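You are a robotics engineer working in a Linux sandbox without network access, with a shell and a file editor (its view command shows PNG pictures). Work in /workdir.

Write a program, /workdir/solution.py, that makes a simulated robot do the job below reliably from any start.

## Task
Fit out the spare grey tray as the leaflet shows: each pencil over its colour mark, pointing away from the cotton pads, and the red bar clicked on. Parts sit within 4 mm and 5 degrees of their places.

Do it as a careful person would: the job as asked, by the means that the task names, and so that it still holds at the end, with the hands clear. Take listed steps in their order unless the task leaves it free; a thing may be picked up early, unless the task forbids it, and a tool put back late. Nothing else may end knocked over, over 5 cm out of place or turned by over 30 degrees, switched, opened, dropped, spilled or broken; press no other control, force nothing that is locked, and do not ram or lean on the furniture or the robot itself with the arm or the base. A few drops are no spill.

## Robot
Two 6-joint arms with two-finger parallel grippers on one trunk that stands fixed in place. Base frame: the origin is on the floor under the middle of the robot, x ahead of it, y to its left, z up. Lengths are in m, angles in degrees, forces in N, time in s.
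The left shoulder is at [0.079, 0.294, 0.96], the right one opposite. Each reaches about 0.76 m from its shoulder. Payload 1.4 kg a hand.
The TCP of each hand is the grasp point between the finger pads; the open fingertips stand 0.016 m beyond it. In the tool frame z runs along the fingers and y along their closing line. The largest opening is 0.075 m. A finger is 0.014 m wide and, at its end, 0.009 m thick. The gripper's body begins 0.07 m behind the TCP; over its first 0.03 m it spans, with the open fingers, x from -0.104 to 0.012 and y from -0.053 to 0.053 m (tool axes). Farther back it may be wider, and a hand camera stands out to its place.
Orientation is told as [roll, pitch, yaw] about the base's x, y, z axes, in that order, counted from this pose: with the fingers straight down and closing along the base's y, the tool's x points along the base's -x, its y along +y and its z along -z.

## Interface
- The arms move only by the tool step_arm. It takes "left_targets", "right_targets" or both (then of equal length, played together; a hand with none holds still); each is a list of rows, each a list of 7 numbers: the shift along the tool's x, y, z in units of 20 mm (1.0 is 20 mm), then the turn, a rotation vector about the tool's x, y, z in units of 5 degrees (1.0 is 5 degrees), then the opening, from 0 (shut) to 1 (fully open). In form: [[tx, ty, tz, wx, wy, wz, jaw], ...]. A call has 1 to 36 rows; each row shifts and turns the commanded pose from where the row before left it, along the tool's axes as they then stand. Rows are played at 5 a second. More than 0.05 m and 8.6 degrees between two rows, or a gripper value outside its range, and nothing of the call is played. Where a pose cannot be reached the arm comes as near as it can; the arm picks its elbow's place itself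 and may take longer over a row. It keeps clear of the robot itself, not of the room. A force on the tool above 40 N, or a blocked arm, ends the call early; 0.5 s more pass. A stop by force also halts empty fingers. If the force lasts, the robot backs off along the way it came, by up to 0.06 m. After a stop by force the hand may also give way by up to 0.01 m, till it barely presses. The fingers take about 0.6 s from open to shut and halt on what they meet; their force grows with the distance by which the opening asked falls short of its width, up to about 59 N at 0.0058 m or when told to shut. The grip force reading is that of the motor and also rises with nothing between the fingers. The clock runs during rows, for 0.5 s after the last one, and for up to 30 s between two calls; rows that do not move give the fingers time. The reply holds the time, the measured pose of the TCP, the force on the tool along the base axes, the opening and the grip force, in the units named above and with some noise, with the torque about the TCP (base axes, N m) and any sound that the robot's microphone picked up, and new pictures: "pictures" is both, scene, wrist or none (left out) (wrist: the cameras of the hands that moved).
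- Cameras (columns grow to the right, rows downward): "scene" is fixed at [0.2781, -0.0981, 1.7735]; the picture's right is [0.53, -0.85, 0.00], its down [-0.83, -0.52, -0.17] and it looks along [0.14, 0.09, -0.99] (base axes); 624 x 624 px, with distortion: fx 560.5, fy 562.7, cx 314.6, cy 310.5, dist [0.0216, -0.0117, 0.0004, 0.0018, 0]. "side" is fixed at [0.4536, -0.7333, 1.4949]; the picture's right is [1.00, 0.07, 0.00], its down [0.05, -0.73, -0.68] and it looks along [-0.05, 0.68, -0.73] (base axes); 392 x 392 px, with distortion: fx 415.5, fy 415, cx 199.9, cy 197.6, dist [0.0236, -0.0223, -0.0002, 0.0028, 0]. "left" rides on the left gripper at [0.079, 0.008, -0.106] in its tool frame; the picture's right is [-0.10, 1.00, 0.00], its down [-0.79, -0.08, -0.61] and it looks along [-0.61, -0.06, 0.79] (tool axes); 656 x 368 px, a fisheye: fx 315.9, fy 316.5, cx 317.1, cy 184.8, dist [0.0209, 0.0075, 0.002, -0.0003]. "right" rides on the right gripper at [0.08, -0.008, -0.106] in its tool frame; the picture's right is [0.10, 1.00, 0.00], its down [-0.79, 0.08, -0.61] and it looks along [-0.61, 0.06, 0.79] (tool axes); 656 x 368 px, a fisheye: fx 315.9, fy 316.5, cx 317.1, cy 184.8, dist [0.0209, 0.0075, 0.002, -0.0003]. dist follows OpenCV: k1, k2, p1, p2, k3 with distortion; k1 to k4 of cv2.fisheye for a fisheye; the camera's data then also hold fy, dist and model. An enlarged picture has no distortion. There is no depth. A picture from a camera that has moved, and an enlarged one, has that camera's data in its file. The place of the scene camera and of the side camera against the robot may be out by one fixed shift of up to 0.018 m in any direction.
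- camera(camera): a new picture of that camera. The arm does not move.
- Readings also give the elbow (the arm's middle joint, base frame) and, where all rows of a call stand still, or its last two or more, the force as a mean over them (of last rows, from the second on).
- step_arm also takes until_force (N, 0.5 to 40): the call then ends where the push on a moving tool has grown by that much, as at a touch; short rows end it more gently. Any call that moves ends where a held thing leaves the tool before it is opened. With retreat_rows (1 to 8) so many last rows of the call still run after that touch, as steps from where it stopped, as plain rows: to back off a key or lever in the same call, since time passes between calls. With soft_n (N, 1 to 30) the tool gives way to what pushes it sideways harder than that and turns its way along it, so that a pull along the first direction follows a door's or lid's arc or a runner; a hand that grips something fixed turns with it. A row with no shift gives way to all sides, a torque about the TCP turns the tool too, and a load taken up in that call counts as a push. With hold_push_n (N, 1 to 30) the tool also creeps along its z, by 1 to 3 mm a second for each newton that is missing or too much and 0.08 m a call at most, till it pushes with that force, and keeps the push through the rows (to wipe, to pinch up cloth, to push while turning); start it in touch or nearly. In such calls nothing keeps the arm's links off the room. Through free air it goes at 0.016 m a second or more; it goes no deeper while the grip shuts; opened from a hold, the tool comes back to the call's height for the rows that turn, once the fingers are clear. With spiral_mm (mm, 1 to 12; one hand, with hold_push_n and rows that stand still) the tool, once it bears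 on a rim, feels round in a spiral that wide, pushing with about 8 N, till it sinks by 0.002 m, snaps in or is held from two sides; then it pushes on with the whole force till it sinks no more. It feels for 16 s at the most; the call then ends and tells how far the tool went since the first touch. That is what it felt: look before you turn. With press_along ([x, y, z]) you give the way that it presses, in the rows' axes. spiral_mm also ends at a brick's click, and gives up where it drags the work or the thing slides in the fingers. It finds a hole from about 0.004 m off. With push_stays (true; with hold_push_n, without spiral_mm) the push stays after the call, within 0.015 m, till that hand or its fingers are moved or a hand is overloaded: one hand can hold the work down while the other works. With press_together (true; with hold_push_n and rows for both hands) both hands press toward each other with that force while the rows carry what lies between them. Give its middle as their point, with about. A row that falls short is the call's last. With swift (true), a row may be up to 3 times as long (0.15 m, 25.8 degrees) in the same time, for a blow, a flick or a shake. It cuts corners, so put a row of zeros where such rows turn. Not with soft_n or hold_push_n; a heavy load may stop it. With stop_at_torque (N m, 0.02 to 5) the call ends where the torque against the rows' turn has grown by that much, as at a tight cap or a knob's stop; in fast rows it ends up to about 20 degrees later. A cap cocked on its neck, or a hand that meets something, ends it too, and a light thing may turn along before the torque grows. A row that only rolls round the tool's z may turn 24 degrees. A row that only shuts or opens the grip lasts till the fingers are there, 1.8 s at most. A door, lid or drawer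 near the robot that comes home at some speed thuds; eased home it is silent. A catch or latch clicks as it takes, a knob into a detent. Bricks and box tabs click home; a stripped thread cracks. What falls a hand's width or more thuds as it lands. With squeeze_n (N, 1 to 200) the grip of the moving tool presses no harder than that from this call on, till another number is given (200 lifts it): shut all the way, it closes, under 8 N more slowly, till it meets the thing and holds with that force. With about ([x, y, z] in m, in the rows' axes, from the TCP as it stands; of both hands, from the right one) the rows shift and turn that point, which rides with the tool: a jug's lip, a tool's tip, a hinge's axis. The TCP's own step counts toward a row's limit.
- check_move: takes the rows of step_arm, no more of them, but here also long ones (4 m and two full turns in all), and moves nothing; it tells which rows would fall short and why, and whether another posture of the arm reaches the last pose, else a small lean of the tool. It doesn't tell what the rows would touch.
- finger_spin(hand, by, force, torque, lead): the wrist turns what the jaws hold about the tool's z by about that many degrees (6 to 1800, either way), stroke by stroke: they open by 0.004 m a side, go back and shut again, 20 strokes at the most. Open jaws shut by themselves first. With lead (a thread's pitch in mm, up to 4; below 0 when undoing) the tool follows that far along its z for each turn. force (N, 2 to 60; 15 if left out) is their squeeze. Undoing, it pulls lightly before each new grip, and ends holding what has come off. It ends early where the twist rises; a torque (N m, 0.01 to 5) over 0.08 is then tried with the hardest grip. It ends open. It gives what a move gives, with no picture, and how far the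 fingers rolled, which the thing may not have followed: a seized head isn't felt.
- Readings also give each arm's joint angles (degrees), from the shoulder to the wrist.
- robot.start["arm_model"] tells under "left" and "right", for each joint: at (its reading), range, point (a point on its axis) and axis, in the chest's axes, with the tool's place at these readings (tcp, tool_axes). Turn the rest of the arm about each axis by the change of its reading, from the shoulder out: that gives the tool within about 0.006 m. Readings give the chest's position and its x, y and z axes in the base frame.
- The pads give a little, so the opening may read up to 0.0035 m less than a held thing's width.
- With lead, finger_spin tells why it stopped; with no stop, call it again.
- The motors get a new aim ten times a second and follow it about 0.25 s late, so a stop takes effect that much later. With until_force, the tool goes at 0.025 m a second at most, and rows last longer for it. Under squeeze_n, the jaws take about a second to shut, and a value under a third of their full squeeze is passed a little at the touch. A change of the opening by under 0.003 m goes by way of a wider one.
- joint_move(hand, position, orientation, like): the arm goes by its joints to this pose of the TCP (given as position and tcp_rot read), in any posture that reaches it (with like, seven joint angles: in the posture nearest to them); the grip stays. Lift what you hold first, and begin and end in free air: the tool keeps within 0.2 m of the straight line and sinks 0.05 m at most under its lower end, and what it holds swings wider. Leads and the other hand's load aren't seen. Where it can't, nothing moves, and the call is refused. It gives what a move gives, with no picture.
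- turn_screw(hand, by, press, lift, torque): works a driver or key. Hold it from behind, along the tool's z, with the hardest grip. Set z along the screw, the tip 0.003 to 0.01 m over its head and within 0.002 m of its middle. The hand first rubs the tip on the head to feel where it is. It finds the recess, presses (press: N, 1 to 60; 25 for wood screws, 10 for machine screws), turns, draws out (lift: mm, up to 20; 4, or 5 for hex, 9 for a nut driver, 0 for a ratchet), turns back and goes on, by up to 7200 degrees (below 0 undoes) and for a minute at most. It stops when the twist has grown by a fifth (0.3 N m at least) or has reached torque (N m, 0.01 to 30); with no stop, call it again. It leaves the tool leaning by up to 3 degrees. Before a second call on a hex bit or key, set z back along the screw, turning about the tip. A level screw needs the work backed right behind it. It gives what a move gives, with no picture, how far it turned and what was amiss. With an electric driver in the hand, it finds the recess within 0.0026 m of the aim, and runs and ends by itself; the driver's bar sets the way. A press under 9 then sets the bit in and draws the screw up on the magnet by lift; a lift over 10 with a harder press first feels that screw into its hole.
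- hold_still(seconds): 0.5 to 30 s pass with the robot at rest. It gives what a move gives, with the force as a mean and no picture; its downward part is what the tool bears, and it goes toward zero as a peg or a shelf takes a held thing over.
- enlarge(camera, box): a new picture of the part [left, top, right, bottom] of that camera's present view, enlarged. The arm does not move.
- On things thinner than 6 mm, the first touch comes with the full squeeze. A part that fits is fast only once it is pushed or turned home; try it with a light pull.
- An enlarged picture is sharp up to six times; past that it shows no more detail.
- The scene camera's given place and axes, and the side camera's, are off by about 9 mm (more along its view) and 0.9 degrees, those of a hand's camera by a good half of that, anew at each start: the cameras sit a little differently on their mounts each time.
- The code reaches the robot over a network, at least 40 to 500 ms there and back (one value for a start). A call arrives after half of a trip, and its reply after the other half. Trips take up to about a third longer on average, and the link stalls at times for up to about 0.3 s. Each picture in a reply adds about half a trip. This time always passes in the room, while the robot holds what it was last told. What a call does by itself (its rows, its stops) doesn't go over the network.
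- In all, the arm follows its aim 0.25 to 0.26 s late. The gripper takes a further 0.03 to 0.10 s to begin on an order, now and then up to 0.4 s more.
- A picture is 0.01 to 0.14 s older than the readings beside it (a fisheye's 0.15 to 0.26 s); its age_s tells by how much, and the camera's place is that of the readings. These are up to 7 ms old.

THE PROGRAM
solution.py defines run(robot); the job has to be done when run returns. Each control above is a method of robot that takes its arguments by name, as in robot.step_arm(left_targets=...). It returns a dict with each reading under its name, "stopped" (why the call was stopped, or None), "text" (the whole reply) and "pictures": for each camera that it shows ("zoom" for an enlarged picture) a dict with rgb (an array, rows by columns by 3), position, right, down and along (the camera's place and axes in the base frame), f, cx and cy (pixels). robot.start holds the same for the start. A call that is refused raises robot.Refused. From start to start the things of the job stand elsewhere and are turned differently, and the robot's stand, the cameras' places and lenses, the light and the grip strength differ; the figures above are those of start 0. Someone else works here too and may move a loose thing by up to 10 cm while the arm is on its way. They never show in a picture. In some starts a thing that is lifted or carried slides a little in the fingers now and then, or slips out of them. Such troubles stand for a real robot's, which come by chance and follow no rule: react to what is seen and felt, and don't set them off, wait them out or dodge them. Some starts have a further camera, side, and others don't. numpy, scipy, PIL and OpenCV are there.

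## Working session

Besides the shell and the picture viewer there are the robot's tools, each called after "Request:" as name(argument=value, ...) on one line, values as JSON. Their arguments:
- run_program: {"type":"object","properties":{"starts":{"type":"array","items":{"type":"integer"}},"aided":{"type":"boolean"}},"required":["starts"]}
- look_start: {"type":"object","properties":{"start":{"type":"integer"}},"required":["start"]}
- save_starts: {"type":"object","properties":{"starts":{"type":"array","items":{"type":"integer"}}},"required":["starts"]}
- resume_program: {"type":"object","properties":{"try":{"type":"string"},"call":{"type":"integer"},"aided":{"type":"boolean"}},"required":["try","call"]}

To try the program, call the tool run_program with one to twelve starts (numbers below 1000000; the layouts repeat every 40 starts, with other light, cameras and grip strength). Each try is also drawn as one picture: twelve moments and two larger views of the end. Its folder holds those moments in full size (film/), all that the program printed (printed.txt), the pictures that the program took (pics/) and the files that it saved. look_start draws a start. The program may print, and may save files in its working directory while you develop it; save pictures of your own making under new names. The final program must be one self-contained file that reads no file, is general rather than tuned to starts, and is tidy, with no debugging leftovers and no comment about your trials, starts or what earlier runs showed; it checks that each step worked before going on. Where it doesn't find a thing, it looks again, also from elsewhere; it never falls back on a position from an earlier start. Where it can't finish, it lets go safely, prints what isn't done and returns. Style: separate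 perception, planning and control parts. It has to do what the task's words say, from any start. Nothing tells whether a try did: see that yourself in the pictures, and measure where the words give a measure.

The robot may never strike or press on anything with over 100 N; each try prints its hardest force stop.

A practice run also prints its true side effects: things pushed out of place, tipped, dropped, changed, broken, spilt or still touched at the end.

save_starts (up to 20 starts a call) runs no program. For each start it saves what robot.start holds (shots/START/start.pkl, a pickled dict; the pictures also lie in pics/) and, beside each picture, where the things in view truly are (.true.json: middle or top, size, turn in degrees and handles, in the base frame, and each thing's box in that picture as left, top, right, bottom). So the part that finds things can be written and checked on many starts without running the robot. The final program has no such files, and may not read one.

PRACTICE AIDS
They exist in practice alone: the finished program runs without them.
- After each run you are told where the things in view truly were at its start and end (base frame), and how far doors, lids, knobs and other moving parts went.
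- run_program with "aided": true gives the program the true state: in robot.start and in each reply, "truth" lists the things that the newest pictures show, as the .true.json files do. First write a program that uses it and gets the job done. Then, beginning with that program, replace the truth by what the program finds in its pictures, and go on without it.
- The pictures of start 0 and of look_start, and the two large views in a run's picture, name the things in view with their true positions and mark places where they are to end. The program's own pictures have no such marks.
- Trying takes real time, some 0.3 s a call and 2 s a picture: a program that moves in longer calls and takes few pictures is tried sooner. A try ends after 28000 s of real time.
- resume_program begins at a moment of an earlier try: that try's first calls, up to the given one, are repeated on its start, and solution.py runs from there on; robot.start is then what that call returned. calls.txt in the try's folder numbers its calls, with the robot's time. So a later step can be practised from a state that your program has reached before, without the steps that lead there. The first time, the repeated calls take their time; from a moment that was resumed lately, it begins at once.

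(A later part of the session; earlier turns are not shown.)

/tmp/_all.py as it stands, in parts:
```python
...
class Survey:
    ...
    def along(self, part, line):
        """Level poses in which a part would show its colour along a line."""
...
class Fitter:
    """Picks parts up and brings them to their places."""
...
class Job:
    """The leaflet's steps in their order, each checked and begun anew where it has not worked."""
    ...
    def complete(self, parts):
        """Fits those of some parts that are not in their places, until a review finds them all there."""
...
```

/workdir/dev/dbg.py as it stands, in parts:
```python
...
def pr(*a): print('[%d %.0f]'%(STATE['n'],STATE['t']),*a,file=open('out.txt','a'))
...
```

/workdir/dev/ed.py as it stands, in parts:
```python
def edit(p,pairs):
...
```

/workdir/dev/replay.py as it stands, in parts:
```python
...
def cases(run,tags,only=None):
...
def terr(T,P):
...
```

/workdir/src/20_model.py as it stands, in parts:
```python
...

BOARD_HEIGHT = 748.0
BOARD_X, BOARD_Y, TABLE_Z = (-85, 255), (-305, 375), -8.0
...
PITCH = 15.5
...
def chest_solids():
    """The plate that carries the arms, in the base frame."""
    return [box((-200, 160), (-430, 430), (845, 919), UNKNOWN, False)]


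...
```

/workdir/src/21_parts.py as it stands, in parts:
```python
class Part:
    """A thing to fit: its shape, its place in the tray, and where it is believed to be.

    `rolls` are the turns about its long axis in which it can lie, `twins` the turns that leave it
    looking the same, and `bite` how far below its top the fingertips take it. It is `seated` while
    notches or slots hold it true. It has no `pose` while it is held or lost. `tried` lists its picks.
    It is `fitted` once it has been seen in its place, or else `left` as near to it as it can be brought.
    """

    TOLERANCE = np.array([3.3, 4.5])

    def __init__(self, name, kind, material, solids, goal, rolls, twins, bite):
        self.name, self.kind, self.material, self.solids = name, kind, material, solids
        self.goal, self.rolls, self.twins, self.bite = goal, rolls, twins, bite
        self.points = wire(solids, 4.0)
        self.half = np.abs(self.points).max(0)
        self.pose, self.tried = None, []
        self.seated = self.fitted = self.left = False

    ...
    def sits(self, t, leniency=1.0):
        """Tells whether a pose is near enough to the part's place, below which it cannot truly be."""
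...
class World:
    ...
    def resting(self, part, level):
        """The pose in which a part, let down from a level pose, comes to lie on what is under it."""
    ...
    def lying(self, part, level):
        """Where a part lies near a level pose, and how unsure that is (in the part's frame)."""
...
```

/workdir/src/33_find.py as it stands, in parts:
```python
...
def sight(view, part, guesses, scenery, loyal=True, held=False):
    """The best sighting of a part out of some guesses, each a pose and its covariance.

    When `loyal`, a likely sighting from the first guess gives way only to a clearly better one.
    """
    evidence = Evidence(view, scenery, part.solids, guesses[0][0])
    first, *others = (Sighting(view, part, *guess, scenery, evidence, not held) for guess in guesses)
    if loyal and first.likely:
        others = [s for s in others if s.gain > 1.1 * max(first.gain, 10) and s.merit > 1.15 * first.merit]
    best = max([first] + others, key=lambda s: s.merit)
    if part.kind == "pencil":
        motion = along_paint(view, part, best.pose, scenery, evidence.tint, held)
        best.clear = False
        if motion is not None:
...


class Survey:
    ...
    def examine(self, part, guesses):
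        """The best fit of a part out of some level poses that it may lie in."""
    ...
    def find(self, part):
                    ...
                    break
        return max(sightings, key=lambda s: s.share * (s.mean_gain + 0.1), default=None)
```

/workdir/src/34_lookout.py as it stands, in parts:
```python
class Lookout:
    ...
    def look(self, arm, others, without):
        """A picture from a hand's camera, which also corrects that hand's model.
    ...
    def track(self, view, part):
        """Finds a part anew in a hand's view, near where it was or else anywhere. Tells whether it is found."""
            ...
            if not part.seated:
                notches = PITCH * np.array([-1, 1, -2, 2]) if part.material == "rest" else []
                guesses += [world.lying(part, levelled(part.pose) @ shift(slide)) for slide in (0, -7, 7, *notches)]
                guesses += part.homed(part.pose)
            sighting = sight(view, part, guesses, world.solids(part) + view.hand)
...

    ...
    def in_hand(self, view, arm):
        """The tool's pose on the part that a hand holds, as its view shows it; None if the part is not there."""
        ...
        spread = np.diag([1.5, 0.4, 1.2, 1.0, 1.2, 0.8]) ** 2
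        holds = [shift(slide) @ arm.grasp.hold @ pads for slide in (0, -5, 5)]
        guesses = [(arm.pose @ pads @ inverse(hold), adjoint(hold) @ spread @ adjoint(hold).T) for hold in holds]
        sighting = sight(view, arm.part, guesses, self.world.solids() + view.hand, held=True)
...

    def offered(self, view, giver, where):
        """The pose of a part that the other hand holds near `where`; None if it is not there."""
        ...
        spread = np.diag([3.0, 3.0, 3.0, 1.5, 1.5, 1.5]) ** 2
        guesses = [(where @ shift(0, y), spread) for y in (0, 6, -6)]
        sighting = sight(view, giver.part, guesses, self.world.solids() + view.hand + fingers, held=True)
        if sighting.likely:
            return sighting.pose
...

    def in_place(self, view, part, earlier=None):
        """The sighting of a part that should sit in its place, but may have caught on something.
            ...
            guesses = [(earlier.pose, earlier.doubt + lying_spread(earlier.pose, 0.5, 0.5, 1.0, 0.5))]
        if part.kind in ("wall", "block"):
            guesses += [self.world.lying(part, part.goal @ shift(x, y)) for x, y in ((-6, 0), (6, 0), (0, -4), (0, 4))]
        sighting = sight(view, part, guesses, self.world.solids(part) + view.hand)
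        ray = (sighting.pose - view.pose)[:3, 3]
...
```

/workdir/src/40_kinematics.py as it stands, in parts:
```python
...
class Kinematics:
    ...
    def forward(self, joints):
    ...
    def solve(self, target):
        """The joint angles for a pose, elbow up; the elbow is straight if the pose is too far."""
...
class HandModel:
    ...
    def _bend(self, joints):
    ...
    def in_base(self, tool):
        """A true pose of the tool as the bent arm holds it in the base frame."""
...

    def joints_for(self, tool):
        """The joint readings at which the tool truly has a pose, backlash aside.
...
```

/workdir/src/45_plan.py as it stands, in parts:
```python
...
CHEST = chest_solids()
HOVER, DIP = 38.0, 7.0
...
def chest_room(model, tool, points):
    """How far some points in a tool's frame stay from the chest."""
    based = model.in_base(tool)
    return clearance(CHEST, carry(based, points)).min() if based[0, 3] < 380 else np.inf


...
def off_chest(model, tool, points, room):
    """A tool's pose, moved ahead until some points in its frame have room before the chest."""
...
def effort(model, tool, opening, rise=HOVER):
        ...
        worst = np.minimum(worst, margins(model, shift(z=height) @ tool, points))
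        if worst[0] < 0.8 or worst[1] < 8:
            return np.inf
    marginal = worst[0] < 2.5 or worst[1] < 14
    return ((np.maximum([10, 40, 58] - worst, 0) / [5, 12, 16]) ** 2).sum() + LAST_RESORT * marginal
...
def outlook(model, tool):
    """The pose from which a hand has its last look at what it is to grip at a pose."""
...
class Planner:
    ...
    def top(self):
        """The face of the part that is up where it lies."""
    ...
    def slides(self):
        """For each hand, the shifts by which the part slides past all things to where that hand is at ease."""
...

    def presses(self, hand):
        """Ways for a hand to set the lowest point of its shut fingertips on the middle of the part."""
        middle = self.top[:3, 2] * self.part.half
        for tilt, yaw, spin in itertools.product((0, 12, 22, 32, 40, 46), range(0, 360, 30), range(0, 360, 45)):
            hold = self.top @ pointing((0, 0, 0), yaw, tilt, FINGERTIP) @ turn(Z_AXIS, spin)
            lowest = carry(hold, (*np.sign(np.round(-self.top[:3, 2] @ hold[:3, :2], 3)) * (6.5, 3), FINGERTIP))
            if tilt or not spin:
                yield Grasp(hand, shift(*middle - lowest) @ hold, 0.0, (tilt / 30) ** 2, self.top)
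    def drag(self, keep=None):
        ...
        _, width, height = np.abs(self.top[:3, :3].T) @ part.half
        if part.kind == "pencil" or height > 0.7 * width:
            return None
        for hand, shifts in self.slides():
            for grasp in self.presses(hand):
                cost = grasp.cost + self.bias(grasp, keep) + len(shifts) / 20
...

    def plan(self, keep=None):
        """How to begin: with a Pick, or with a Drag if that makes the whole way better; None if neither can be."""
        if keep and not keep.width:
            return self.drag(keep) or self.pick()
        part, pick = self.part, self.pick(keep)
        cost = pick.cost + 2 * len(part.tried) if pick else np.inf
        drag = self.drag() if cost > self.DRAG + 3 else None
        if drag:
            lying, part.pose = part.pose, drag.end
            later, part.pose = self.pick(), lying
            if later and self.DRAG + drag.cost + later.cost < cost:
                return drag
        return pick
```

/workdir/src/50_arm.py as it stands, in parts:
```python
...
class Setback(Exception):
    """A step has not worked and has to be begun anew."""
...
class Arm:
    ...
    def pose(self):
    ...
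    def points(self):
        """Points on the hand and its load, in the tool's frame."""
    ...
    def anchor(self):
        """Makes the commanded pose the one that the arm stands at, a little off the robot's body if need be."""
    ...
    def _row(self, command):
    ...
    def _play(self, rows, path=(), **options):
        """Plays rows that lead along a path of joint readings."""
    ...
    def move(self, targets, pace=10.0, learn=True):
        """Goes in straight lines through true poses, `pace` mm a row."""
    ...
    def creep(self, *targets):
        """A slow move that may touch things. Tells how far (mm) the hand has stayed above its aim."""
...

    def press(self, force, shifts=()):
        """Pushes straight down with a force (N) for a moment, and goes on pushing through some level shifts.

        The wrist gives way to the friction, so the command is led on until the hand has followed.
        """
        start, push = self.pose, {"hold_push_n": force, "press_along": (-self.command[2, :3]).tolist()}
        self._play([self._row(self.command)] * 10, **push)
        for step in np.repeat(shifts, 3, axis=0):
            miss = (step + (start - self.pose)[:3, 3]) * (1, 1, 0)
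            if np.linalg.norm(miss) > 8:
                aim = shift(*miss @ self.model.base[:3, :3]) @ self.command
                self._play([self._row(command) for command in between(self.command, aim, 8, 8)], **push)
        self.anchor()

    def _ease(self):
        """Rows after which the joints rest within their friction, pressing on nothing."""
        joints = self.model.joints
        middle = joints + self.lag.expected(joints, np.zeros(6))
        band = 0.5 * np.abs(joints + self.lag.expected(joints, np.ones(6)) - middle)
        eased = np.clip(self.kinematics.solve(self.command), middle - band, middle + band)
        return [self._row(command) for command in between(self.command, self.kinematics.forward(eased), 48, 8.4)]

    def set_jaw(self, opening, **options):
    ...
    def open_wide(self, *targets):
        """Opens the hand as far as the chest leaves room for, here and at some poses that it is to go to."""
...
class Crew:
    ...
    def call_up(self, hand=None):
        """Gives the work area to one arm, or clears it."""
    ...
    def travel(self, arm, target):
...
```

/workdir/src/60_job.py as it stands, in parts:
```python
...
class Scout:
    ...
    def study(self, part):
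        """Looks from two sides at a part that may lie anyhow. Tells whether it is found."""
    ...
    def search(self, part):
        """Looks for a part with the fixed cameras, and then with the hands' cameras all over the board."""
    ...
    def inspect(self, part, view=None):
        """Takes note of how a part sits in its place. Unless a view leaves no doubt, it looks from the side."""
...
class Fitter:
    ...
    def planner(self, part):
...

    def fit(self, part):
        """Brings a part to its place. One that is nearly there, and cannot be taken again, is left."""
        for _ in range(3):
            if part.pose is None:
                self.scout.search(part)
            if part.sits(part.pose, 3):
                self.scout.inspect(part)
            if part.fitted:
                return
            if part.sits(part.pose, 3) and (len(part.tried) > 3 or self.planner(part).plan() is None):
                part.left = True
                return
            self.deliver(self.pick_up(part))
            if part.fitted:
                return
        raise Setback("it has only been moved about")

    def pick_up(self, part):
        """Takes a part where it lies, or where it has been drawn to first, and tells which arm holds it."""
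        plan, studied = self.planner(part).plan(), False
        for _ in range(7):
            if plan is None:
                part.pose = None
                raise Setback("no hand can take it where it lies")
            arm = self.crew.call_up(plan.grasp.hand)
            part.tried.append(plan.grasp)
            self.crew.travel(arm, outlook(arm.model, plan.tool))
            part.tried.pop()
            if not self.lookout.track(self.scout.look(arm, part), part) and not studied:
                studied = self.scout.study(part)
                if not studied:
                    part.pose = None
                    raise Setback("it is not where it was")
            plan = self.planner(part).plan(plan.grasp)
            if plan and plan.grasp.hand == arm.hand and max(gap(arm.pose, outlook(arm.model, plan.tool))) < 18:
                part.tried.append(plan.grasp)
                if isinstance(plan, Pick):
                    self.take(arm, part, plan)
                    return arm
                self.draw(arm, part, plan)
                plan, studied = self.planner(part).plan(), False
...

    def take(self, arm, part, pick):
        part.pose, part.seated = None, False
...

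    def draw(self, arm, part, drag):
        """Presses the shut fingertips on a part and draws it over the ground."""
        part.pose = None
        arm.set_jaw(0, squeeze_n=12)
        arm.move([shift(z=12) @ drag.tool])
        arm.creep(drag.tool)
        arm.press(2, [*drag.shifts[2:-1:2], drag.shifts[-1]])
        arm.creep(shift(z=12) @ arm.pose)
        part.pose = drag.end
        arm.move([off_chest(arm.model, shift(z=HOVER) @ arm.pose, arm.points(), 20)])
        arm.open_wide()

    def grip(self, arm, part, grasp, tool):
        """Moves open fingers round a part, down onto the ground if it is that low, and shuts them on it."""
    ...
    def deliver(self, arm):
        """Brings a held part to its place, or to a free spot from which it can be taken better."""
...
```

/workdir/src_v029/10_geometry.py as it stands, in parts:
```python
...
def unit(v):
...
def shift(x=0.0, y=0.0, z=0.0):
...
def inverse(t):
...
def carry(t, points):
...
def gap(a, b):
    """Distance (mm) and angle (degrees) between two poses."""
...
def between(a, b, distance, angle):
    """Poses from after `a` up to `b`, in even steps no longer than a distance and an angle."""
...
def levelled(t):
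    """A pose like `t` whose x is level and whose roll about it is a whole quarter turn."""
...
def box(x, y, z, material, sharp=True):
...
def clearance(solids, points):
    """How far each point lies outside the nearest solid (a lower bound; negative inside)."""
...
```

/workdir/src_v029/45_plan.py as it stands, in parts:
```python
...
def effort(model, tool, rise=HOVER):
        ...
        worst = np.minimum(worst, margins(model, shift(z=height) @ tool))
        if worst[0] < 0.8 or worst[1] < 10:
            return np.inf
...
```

View /workdir/v/a.png

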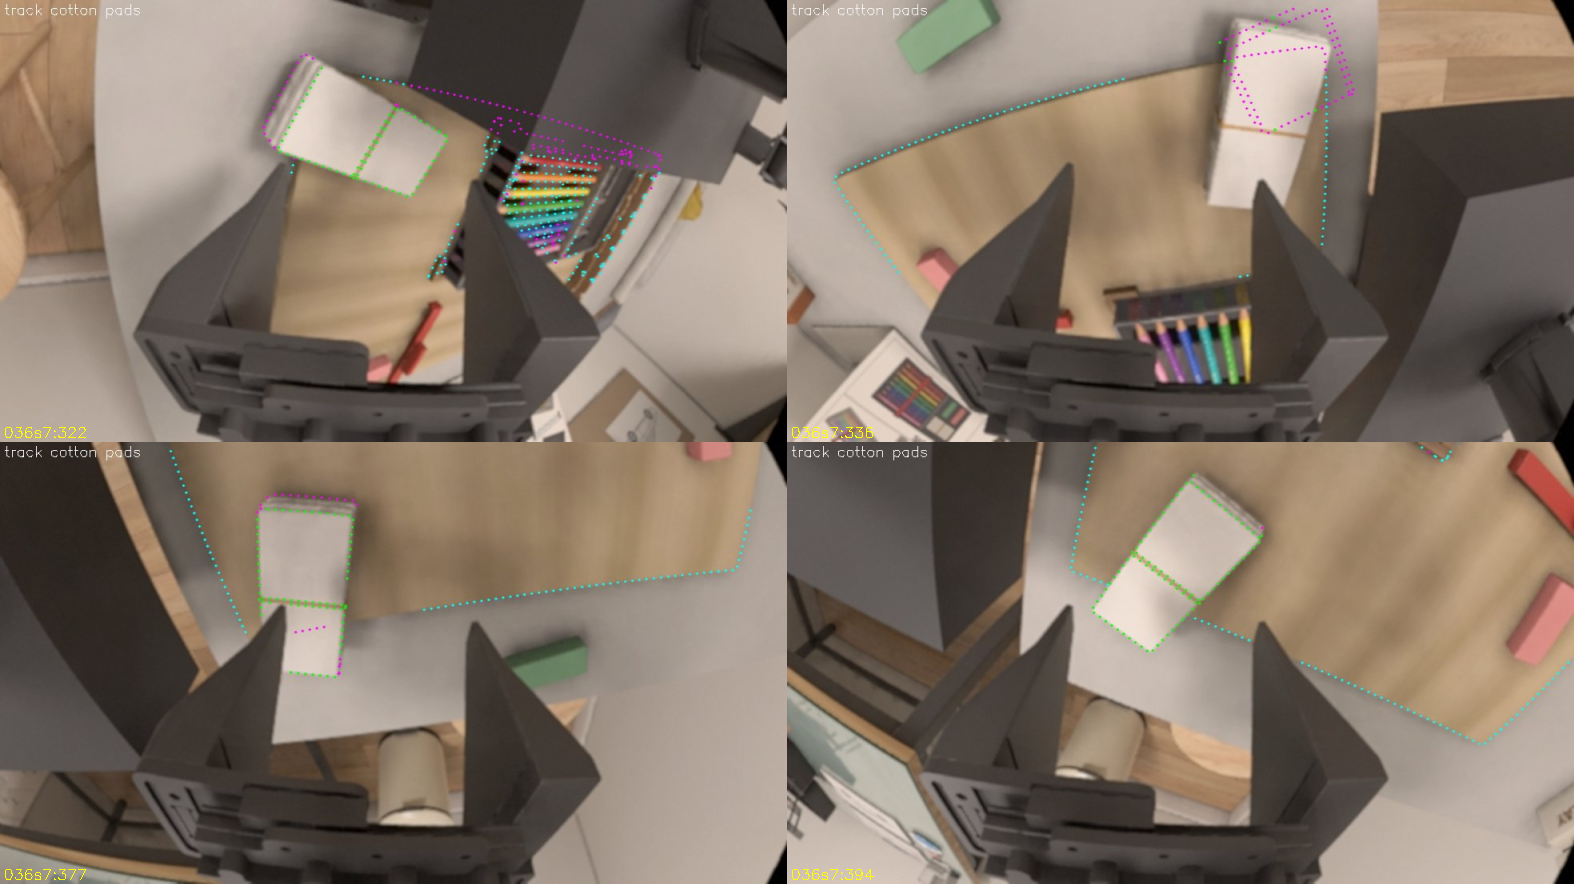

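```bash
cd /workdir; cat > /tmp/e.py <<'E'
exec(open('dev/ed.py').read())
edit('src/40_kinematics.py',[
('''    def joints_for(self, tool):''','''    def as_read(self, tool):
        """A true pose of the tool as the readings give it, in the base frame."""
        bent = self.kinematics.solve(self.in_base(tool))
        return self.kinematics.forward(bent - self._bend(bent))

    def joints_for(self, tool):'''),
])
edit('src/45_plan.py',[
('''    based = model.in_base(tool)
    return clearance(CHEST, carry(based, points)).min() if based[0, 3] < 380 else np.inf
''','''    if carry(model.in_base(tool), points[::5])[:, 0].min() > CHEST_FRONT + 80:
        return np.inf
    return clearance(CHEST, carry(model.as_read(tool), points)).min()
'''),
('''        if worst[0] < 0.8 or worst[1] < 8:''','''        if worst[0] < 0.8 or worst[1] < 10:'''),
('''worst[0] < 2.5 or worst[1] < 14''','''worst[0] < 2.5 or worst[1] < 17'''),
('''    def presses(self, hand):''','''    def shoves(self):
        """For each hand, the shifts that take a pencil home which lies in its notches, but too far along them."""
        offset = inverse(self.part.goal) @ self.part.pose
        if offset[0, 0] > 0.99 and np.all(np.abs(offset[:3, 3]) < (25, 4, 8)):
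            for hand in self.models:
                yield hand, np.outer((0, -offset[0, 3]), self.part.goal[:3, 0])

    def presses(self, hand):'''),
('''        middle = self.top[:3, 2] * self.part.half
        for tilt, yaw, spin in itertools.product((0, 12, 22, 32, 40, 46), range(0, 360, 30), range(0, 360, 45)):
''','''        middle = self.top[:3, 2] * self.part.half
        yaws, spins = (range(0, 360, step) for step in ((180, 90) if self.part.kind == "pencil" else (30, 45)))
        for tilt, yaw, spin in itertools.product((0, 12, 22, 32, 40, 46), yaws, spins):
'''),
('''            if tilt or not spin:''','''            if tilt or spin < yaws.step:'''),
('''        if part.kind == "pencil" or height > 0.7 * width:
            return None
        for hand, shifts in self.slides():
''','''        for hand, shifts in self.shoves() if part.kind == "pencil" else self.slides() if height < 0.7 * width else ():
'''),
(('    def plan(self, keep=None):',None),'''    def plan(self, keep=None):
        """How to begin: with a Pick, or with a Drag if that makes the whole way better; None if neither can be."""
        part = self.part
        drags = sum(not grasp.width for grasp in part.tried)
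        if keep and not keep.width or part.kind == "pencil" and drags < 3:
            return self.drag(keep) or self.pick(keep)
        pick = self.pick(keep)
        cost = pick.cost + 2 * (len(part.tried) - drags) if pick else np.inf
        drag = self.drag() if cost > self.DRAG + 3 + drags and part.kind != "pencil" else None
        if drag:
            lying, part.pose = part.pose, drag.end
            later, part.pose = self.pick(), lying
            if later and self.DRAG + drags + drag.cost + later.cost < cost:
                return drag
        return pick
'''),
])
edit('src/20_model.py',[
('''    return [box((-200, 160), (-430''','''    return [box((-200, CHEST_FRONT), (-430'''),
('''BOARD_HEIGHT = 748.0''','''BOARD_HEIGHT, CHEST_FRONT = 748.0, 160.0'''),
])
edit('src/50_arm.py',[
(('    def press(self, force, shifts=()):','    def _ease(self):'),'''    def press(self, force, shifts=()):
        """Pushes straight down with a force (N) for a moment, and goes on pushing through some level shifts.

        The wrist gives way to the friction, so the command is led on until the hand has followed.
        It ends early where the hand drops off what it pushes on, and tells how far it came until then.
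        """
        push = {"hold_push_n": force, "press_along": (-self.command[2, :3]).tolist()}
        self._play([self._row(self.command)] * 10, **push)
        start, come = self.pose, np.zeros(3)
        for step in np.repeat(shifts, 3, axis=0):
            miss = (step - come) * (1, 1, 0)
            if miss @ unit(step) > min(8, np.linalg.norm(shifts[-1]) / 6):
                aim = shift(*miss @ self.model.base[:3, :3]) @ self.command
                self._play([self._row(command) for command in between(self.command, aim, 6, 8)], **push)
                if (self.pose - start)[2, 3] < come[2] - 4:
                    break
                come = (self.pose - start)[:3, 3]
        self.anchor()
        return come * (1, 1, 0)

'''),
])
edit('src/60_job.py',[
(('    def fit(self, part):','    def take(self, arm, part, pick):'),'''    def fit(self, part):
        """Brings a part to its place. One that is nearly there, and cannot be taken again, is left."""
        for _ in range(6):
            if part.pose is None:
                self.scout.search(part)
            if part.sits(part.pose, 3):
                self.scout.inspect(part)
            if part.fitted:
                return
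            plan = self.planner(part).plan()
            if part.sits(part.pose, 3) and (len(part.tried) > 6 or plan is None):
                part.left = True
                return
            arm, plan = self.approach(part, plan)
            part.tried.append(plan.grasp)
            if isinstance(plan, Drag):
                self.draw(arm, part, plan)
            else:
                self.take(arm, part, plan)
                self.deliver(arm)
            if part.fitted:
                return
        raise Setback("it has only been moved about")

    def approach(self, part, plan):
        """Brings a hand before a part until its own look bears the plan out. Tells the arm, and the plan by then."""
        studied = False
        for _ in range(5):
            if plan is None:
                part.pose = None
                raise Setback("no hand can take it where it lies")
            arm = self.crew.call_up(plan.grasp.hand)
            part.tried.append(plan.grasp)
            self.crew.travel(arm, outlook(arm.model, plan.tool))
            part.tried.pop()
            if not self.lookout.track(self.scout.look(arm, part), part) and not studied:
                studied = self.scout.study(part)
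                if not studied:
                    part.pose = None
                    raise Setback("it is not where it was")
            plan = self.planner(part).plan(plan.grasp)
            if plan and plan.grasp.hand == arm.hand and max(gap(arm.pose, outlook(arm.model, plan.tool))) < 18:
                return arm, plan
        raise Setback("it does not keep still")

'''),
(('    def draw(self, arm, part, drag):','    def grip(self'),'''    def draw(self, arm, part, drag):
        """Presses the shut fingertips on a part and draws it along."""
        lying, part.pose, part.seated = levelled(part.pose), None, False
        arm.set_jaw(0, squeeze_n=12)
        arm.move([shift(z=12) @ drag.tool])
        arm.creep(drag.tool)
        come = arm.press(2 if part.kind == "pencil" else 4, [*drag.shifts[2:-1:2], drag.shifts[-1]])
        arm.creep(shift(z=12) @ arm.pose)
        part.pose = self.world.resting(part, shift(*come) @ lying)
        arm.move([off_chest(arm.model, shift(z=HOVER) @ arm.pose, arm.points(), 20)])
        arm.open_wide()

'''),
])
edit('src/34_lookout.py',[
('''        holds = [shift(slide) @ arm.grasp.hold @ pads for slide in (0, -5, 5)]
''','''        slides = (0,) if arm.part.kind == "pencil" else (0, -5, 5, *arm.part.repeats[:2])
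        holds = [shift(slide) @ arm.grasp.hold @ pads for slide in slides]
'''),
('''                notches = PITCH * np.array([-1, 1, -2, 2]) if part.material == "rest" else []
                guesses += [world.lying(part, levelled(part.pose) @ shift(slide)) for slide in (0, -7, 7, *notches)]
''','''                guesses += [world.lying(part, levelled(part.pose) @ shift(slide)) for slide in (0, -7, 7, *part.repeats)]
'''),
('''        guesses = [(where @ shift(0, y), spread) for y in (0, 6, -6)]
''','''        guesses = [(where @ shift(0, y), spread) for y in (0, 6, -6)]
        guesses += [(where @ shift(slide), spread) for slide in giver.part.repeats[:2]]
'''),
('''        if part.kind in ("wall", "block"):
            guesses += [self.world.lying(part, part.goal @ shift(x, y)) for x, y in ((-6, 0), (6, 0), (0, -4), (0, 4))]
''','''        offsets = ((-10, 0), (9, 0)) if part.kind == "pencil" else ((-6, 0), (6, 0), (0, -4), (0, 4))
        guesses += [self.world.lying(part, part.goal @ shift(x, y)) for x, y in offsets]
'''),
])
edit('src/21_parts.py',[
('''        self.pose, self.tried = None, []
''','''        self.repeats = PITCH * np.array([-1, 1, -2, 2] if material == "rest" else [])
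        self.pose, self.tried = None, []
'''),
('''    looking the same, and `bite` how far below its top the fingertips take it. It is `seated` while
    notches or slots hold it true. It has no `pose` while it is held or lost. `tried` lists its picks.
    It is `fitted` once it has been seen in its place, or else `left` as near to it as it can be brought.
''','''    looking the same, `repeats` the shifts along it that nearly do, and `bite` how far below its top
    the fingertips take it. It is `seated` while notches or slots hold it true. It has no `pose` while
    it is held or lost. `tried` lists the grasps that it has been taken with. It is `fitted` once it
    has been seen in its place, or else `left` as near to it as it can be brought.
'''),
])
E
python /tmp/e.py; grep -n "def levelled" -A14 src/10_geometry.py; grep -n "def between" -A12 src/10_geometry.py; grep -n "def unit" -A5 src/10_geometry.py
cat > dev/q6.py <<'E'
exec(open('/workdir/dev/replay.py').read())
for s,v,L,part,arm,T in cases('036s25',('in_place','in_hand','track','offered'),(173,182,187,189,201,203,256,505,511,518,520,596,598)):
    if s['n']==596 and part.material!='red': continue
    t0=time.time()
    if s['tag']=='in_place': P=L.in_place(v,part).pose
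    elif s['tag']=='in_hand': P=arm.pose@inverse(L.in_hand(v,arm))
    elif s['tag']=='offered': arm.opening=s['gopen']; P=L.offered(v,arm,s['where'])
    else: L.track(v,part); P=part.pose
    print(s['n'],s['tag'],part.name,terr(T,P)[0],'%.1fs'%(time.time()-t0))
E
python dev/q6.py
```

```text
90:def levelled(t):
91-    """A pose like `t` whose x is level and whose roll about it is a whole quarter turn."""
92-    line = shift(*t[:3, 3]) @ turn(Z_AXIS, heading(t[:3, 0]))
93-    return min((line @ turn(X_AXIS, roll) for roll in (0, 90, -90, 180)), key=lambda p: gap(p, t)[1])
94-
95-
96-class Solid:
97-    """A convex body of one material. With `sharp` off, its edges are not used in fits."""
98-
99-    def __init__(self, corners, material, sharp=True):
100-        corners = np.asarray(corners, float)
101-        hull = ConvexHull(corners)
102-        _, first, face = np.unique(np.round(hull.equations, 4) + 0.0, axis=0,
103-                                   return_index=True, return_inverse=True)
104-        face = face.ravel()
76:def between(a, b, distance, angle):
77-    """Poses from after `a` up to `b`, in even steps no longer than a distance and an angle."""
78-    count = int(max(np.divide(gap(a, b), (distance, angle)))) + 1
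79-    return [blend(a, b, (k + 1) / count) for k in range(count)]
80-
81-
82-def heading(direction):
83-    return math.degrees(math.atan2(direction[1], direction[0]))
84-
85-
86-def wrap(degrees, period=360.0):
87-    return (degrees + period / 2) % period - period / 2
88-
8:def unit(v):
9-    v = np.asarray(v, float)
10-    return v / (np.linalg.norm(v, axis=-1, keepdims=True) + 1e-12)
11-
12-
13-def pose(rotation=None, position=(0, 0, 0)):
173 track first pencil rest [ 5.34 15.47 -0.19] 1.6s
182 in_hand first pencil rest [ 0.79 -0.09  0.28] 0.5s
187 offered first pencil rest [15.28  5.01  0.91] 0.4s
189 offered first pencil rest [14.87  5.48  0.46] 0.4s
201 in_hand first pencil rest [17.12  0.44 -0.27] 0.4s
203 in_hand first pencil rest [17.65  0.57 -1.6 ] 0.5s
256 in_hand second pencil rest [-1.16  0.35 -5.71] 0.7s
505 in_hand red pencil [0.48 0.68 0.84] 0.2s
511 in_hand red pencil [ 1.55 -1.96 -0.93] 0.3s
518 in_place red pencil [0.23 2.32 1.41] 0.6s
520 in_place red pencil [0.14 1.17 1.31] 0.6s
596 in_place red pencil [-1.06  1.25  5.26] 0.4s
598 in_place red pencil [-0.51  0.89  1.49] 0.6s
```

```bash
cd /workdir; cat > dev/q7.py <<'E'
exec(open('/workdir/dev/replay.py').read())
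_S=Sighting
class Sighting(_S):
    def __init__(s,v,p,g,*a): _S.__init__(s,v,p,g,*a); print('   ',terr(T,g)[0],terr(T,s.pose)[0],'sh %.2f gain %.0f mean %.2f merit %.0f'%(s.share,s.gain,s.mean_gain,s.merit))
for s,v,L,part,arm,T in cases('036s25',('in_place','in_hand','track','offered'),(173,187,201)):
    print(s['n'])
    if s['tag']=='in_hand': P=arm.pose@inverse(L.in_hand(v,arm))
    elif s['tag']=='offered': arm.opening=s['gopen']; P=L.offered(v,arm,s['where'])
    else: L.track(v,part); P=part.pose
E
python dev/q7.py; python dev/ov.py 3 0.65 036s25:173 036s25:187 036s25:201
```

```text
173
    [ 5.66 14.93 -0.16] [ 5.34 15.47 -0.19] sh 0.78 gain 364 mean 0.53 merit 220
    [ 5.66 14.93  0.  ] [ 5.36 15.54 -0.04] sh 0.78 gain 364 mean 0.53 merit 220
    [ 7.71 21.63  0.  ] [ 5.39 15.62  0.07] sh 0.78 gain 364 mean 0.53 merit 220
    [3.62 8.24 0.  ] [ 5.33 15.46 -0.15] sh 0.78 gain 364 mean 0.53 merit 220
    [10.19 29.75 -4.  ] [ 9.7  29.99 -1.03] sh 0.77 gain 278 mean 0.44 merit 164
    [1.13 0.11 0.  ] [ 0.8   0.76 -0.04] sh 0.95 gain 373 mean 0.57 merit 334
    [ 14.72  44.58 -13.97] [14.33 44.85 -0.44] sh 0.67 gain 204 mean 0.39 merit 92
    [ -3.4  -14.72   0.  ] [ -3.73 -14.04  -0.09] sh 0.90 gain 375 mean 0.63 merit 301
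187
    [15.31  4.14  0.14] [15.28  5.01  0.91] sh 0.89 gain 102 mean 0.28 merit 88
    [16.7   0.23 -4.18] [15.3   4.85  1.01] sh 0.86 gain 100 mean 0.27 merit 82
    [13.91  8.06  4.47] [15.25  5.16  0.82] sh 0.88 gain 101 mean 0.27 merit 87
    [29.88  9.43  0.06] [29.84 10.29  0.74] sh 0.82 gain 87 mean 0.27 merit 64
    [ 0.74 -1.15  0.23] [ 0.6  -0.17  0.99] sh 0.92 gain 110 mean 0.27 merit 102
201
    [16.83  0.25 -0.42] [17.12  0.44 -0.27] sh 0.99 gain 206 mean 0.51 merit 232
    [11.83  0.25 -0.39] [12.25  0.36 -0.47] sh 0.95 gain 201 mean 0.48 merit 208
    [21.83  0.26 -0.45] [21.31  0.47 -0.62] sh 0.99 gain 205 mean 0.52 merit 230
    [ 1.33  0.23 -0.34] [ 1.78  0.37 -0.14] sh 1.00 gain 216 mean 0.51 merit 248
    [32.33  0.27 -0.5 ] [32.34  0.5  -0.35] sh 0.99 gain 199 mean 0.51 merit 224
```

View /workdir/v/a.png

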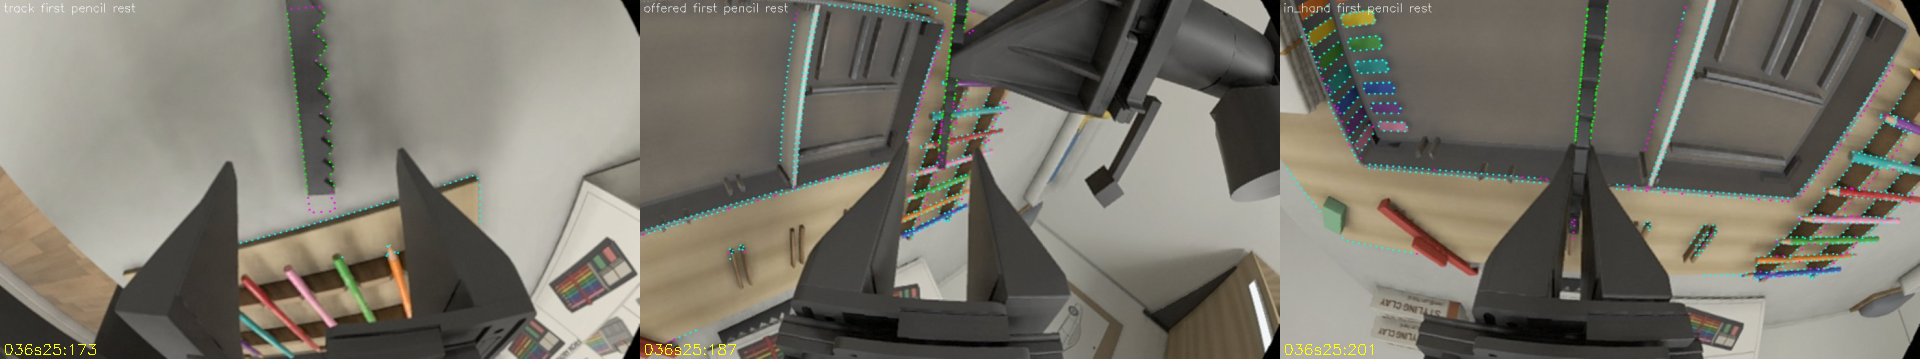

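```bash
cd /workdir; cat > /tmp/e.py <<'E'
exec(open('dev/ed.py').read())
edit('src/33_find.py',[
('''        others = [s for s in others if s.gain > 1.1 * max(first.gain, 10) and s.merit > 1.15 * first.merit]
''','''        others = [s for s in others if any(s.gain > gain * max(first.gain, 10) and s.merit > merit * first.merit
                                           for gain, merit in ((1.1, 1.15), (1.0, 1.4)))]
'''),
('''        return max(sightings, key=lambda s: s.share * (s.mean_gain + 0.1), default=None)
''','''        best = max(sightings, key=lambda s: s.share * (s.mean_gain + 0.1), default=None)
        if best and len(part.repeats):
            other = self.examine(part, [levelled(best.pose) @ shift(slide) for slide in part.repeats])
            best = other if other.likely and other.merit > 1.1 * best.merit else best
        return best
'''),
])
E
python /tmp/e.py; cat dev/err.py; cat dev/build.py; ls dev
```

```text
# deliberate placing errors, to exercise the corrections
_lay=Fitter.lay; _nest=Fitter.nest; DONE=set()
def key(): return int(REC[0][2]['right_position'][0]*1e4+REC[0][2]['left_position'][1]*1e4+REC[0][2]['left_position'][0]*1e4)
def lay(J,arm,place):
    p=arm.part; k=key()
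    if p.name not in DONE and p.material==('blue','yellow','purple','orange')[k%4]:
        DONE.add(p.name); d=(0,4.8 if k//4%2 else -4.6); pr('  ERR',d); place=shift(*d)@place
    _lay(J,arm,place)
def nest(J,arm,place):
    p=arm.part; k=key()
    if p.name not in DONE and p.material==('pads','green eraser','none')[k%3]:
        DONE.add(p.name); d=2.8 if k//3%2 else -2.8; pr('  ERR',d); place=place@shift(y=d)
    _nest(J,arm,place)
Fitter.lay=lay; Fitter.nest=nest
import glob,sys
parts=[open(f).read().rstrip('\n') for f in sorted(glob.glob('/workdir/src/*.py'))]
parts+=[open('/workdir/dev/'+n+'.py').read().rstrip('\n') for n in sys.argv[1:]]
s='\n\n\n'.join(parts)+'\n'
compile(s,'solution.py','exec')
open('/workdir/solution.py','w').write(s); print(len(s.splitlines()),'lines')
b1.py
ba.py
base0.py
build.py
c1.py
dbg.py
ed.py
err.py
h1.py
j1.py
j2.py
lib.py
m1.py
m2.py
model0.py
n1.py
ov.py
p1.py
p2.py
p3.py
plib.py
q1.py
q2.py
q3.py
q4.py
q5.py
q6.py
q7.py
r1.py
r10.py
r11.py
r12.py
r13.py
r14.py
r17.sh
r2.py
r20.py
r21.py
r22.py
r23.py
r24.py
r25.py
r26.py
r3.py
r4.py
r5.py
r6.py
r7.py
r8.py
r9.py
replay.py
rlib.py
s1.py
s2.py
s3.py
sum.sh
svlib.py
t1.py
t10.py
t11.py
t12.py
t13.py
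t14.py
t15.py
t16.py
t17.py
t18.py
t19.py
t2.py
t20.py
t21.py
t22.py
t23.py
t24.py
t25.py
t26.py
t27.py
t28.py
t29.py
t3.py
t30.py
t31.py
t32.py
t33.py
t34.py
t35.py
t36.py
t37.py
t4.py
t40.py
t41.py
t42.py
t43.py
t44.py
t5.py
t50.py
t51.py
t52.py
t53.py
t54.py
t55.py
t6.py
t7.py
t8.py
t9.py
tl.py
tray.py
x1.py
x2.py
x3.py
x4.py
x5.py
x6.py
x7.py
x8.py
x9.py
xb.py
xc.py
xp.py
xs.py
xs2.py
```

```bash
cd /workdir; cat > dev/err2.py <<'E'
# deliberate lengthwise errors on a few pencils
_lay=Fitter.lay; DONE=set()
def lay(J,arm,place):
    p=arm.part
    if p.name not in DONE:
        DONE.add(p.name); d={'pink':5,'purple':-5,'blue':-9,'red':10}[p.material]; pr('  ERR',d); place=shift(0,d,12*(abs(d)>8) if place[2,3]<25 else 0)@place
    _lay(J,arm,place)
Fitter.lay=lay
def close(J):
    P=J.world.parts; J.complete(P[:6]+[P[10]])
Job.close=close
E
python dev/build.py dbg err2
```

```text
2760 lines
```

Request:
run_program(starts=[40,43], aided=true)

```text
start 40: the program ran to its end; ended at 1256 s after 484 calls; force stops 0; side effects: none; picture: runs/037_start40/film.png
truly, at the start (base frame, m): tray divider middle [0.531, 0.025, 0.761], turned -90.0 degrees; pencil rest middle [0.559, -0.342, 0.757], turned -174.0 degrees; pencil rest middle [0.585, -0.123, 0.757], turned -85.0 degrees; carmine studio pencil middle [0.422, 0.18, 0.767], turned -90.0 degrees; tangerine studio pencil middle [0.536, 0.18, 0.767], turned 90.0 degrees; lemon studio pencil middle [0.308, 0.18, 0.767], turned -90.0 degrees; leaf studio pencil middle [0.498, 0.18, 0.767], turned -90.0 degrees; turquoise studio pencil middle [0.384, 0.18, 0.767], turned 90.0 degrees; cobalt studio pencil middle [0.574, 0.18, 0.767], turned -90.0 degrees; plum studio pencil middle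 [0.346, 0.18, 0.767], turned -90.0 degrees; blush studio pencil middle [0.46, 0.18, 0.767], turned -90.0 degrees; banded cotton pad bundle middle [0.299, -0.408, 0.76], turned 48.0 degrees; pink block eraser middle [0.576, -0.173, 0.755], turned -52.0 degrees; green block eraser middle [0.452, -0.388, 0.755], turned -61.0 degrees; clip bar middle [0.603, -0.073, 0.757], turned 96.0 degrees; spare grey tray middle [0.356, -0.095, 0.763], turned -90.0 degrees
truly, at the end (base frame, m): tray divider middle [0.357, -0.056, 0.765], turned -90.0 degrees; pencil rest middle [0.357, -0.201, 0.761], turned 90.0 degrees; pencil rest middle [0.357, -0.1, 0.761], turned -90.0 degrees; carmine studio pencil middle [0.303, -0.151, 0.768], turned -89.0 degrees; tangerine studio pencil middle [0.537, 0.18, 0.767], turned 90.0 degrees; lemon studio pencil middle [0.309, 0.18, 0.767], turned -90.0 degrees; leaf studio pencil middle [0.499, 0.18, 0.767], turned -90.0 degrees; turquoise studio pencil middle [0.385, 0.18, 0.767], turned 90.0 degrees; cobalt studio pencil middle [0.38, -0.155, 0.768], turned -89.0 degrees; plum studio pencil middle [0.396, -0.152, 0.768], turned -89.0 degrees; blush studio pencil middle [0.411, -0.152, 0.768], turned -89.0 degrees; banded cotton pad bundle middle [0.299, -0.408, 0.759], turned 48.0 degrees; pink block eraser middle [0.576, -0.173, 0.755], turned -52.0 degrees; green block eraser middle [0.452, -0.388, 0.755], turned -61.0 degrees; clip bar middle [0.604, -0.073, 0.757], turned 96.0 degrees

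start 43: the program ran to its end; ended at 1118 s after 458 calls; force stops 0; side effects: none; picture: runs/037_start43/film.png
truly, at the start (base frame, m): tray divider middle [0.481, 0.175, 0.761], turned -90.0 degrees; pencil rest middle [0.582, 0.109, 0.755], turned -117.0 degrees; pencil rest middle [0.481, 0.045, 0.757], turned -90.0 degrees; carmine studio pencil middle [0.372, 0.33, 0.767], turned -90.0 degrees; tangerine studio pencil middle [0.486, 0.33, 0.767], turned 90.0 degrees; lemon studio pencil middle [0.258, 0.33, 0.767], turned -90.0 degrees; leaf studio pencil middle [0.448, 0.33, 0.767], turned -90.0 degrees; turquoise studio pencil middle [0.334, 0.33, 0.767], turned 90.0 degrees; cobalt studio pencil middle [0.524, 0.33, 0.767], turned -90.0 degrees; plum studio pencil middle [0.296, 0.33, 0.767], turned -90.0 degrees; blush studio pencil middle [0.41, 0.33, 0.767], turned -90.0 degrees; banded cotton pad bundle middle [0.476, -0.129, 0.76], turned -127.0 degrees; pink block eraser middle [0.317, -0.268, 0.752], turned 50.0 degrees; green block eraser middle [0.44, -0.304, 0.747], turned 20.0 degrees; clip bar middle [0.557, -0.02, 0.757], turned -99.0 degrees
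truly, at the end (base frame, m): tray divider middle [0.306, 0.093, 0.765], turned -90.0 degrees; pencil rest middle [0.306, -0.051, 0.761], turned -90.0 degrees; pencil rest middle [0.305, 0.049, 0.761], turned -90.0 degrees; carmine studio pencil middle [0.251, -0.002, 0.768], turned -90.0 degrees; tangerine studio pencil middle [0.486, 0.33, 0.767], turned 90.0 degrees; lemon studio pencil middle [0.258, 0.33, 0.767], turned -90.0 degrees; leaf studio pencil middle [0.448, 0.33, 0.767], turned -90.0 degrees; turquoise studio pencil middle [0.334, 0.33, 0.767], turned 90.0 degrees; cobalt studio pencil middle [0.329, -0.004, 0.768], turned -90.0 degrees; plum studio pencil middle [0.344, -0.006, 0.768], turned -90.0 degrees; blush studio pencil middle [0.36, 0.001, 0.768], turned -90.0 degrees; banded cotton pad bundle middle [0.476, -0.129, 0.76], turned -127.0 degrees; pink block eraser middle [0.317, -0.269, 0.752], turned 50.0 degrees; green block eraser middle [0.44, -0.304, 0.747], turned 20.0 degrees; clip bar middle [0.557, -0.02, 0.757], turned -99.0 degrees
```

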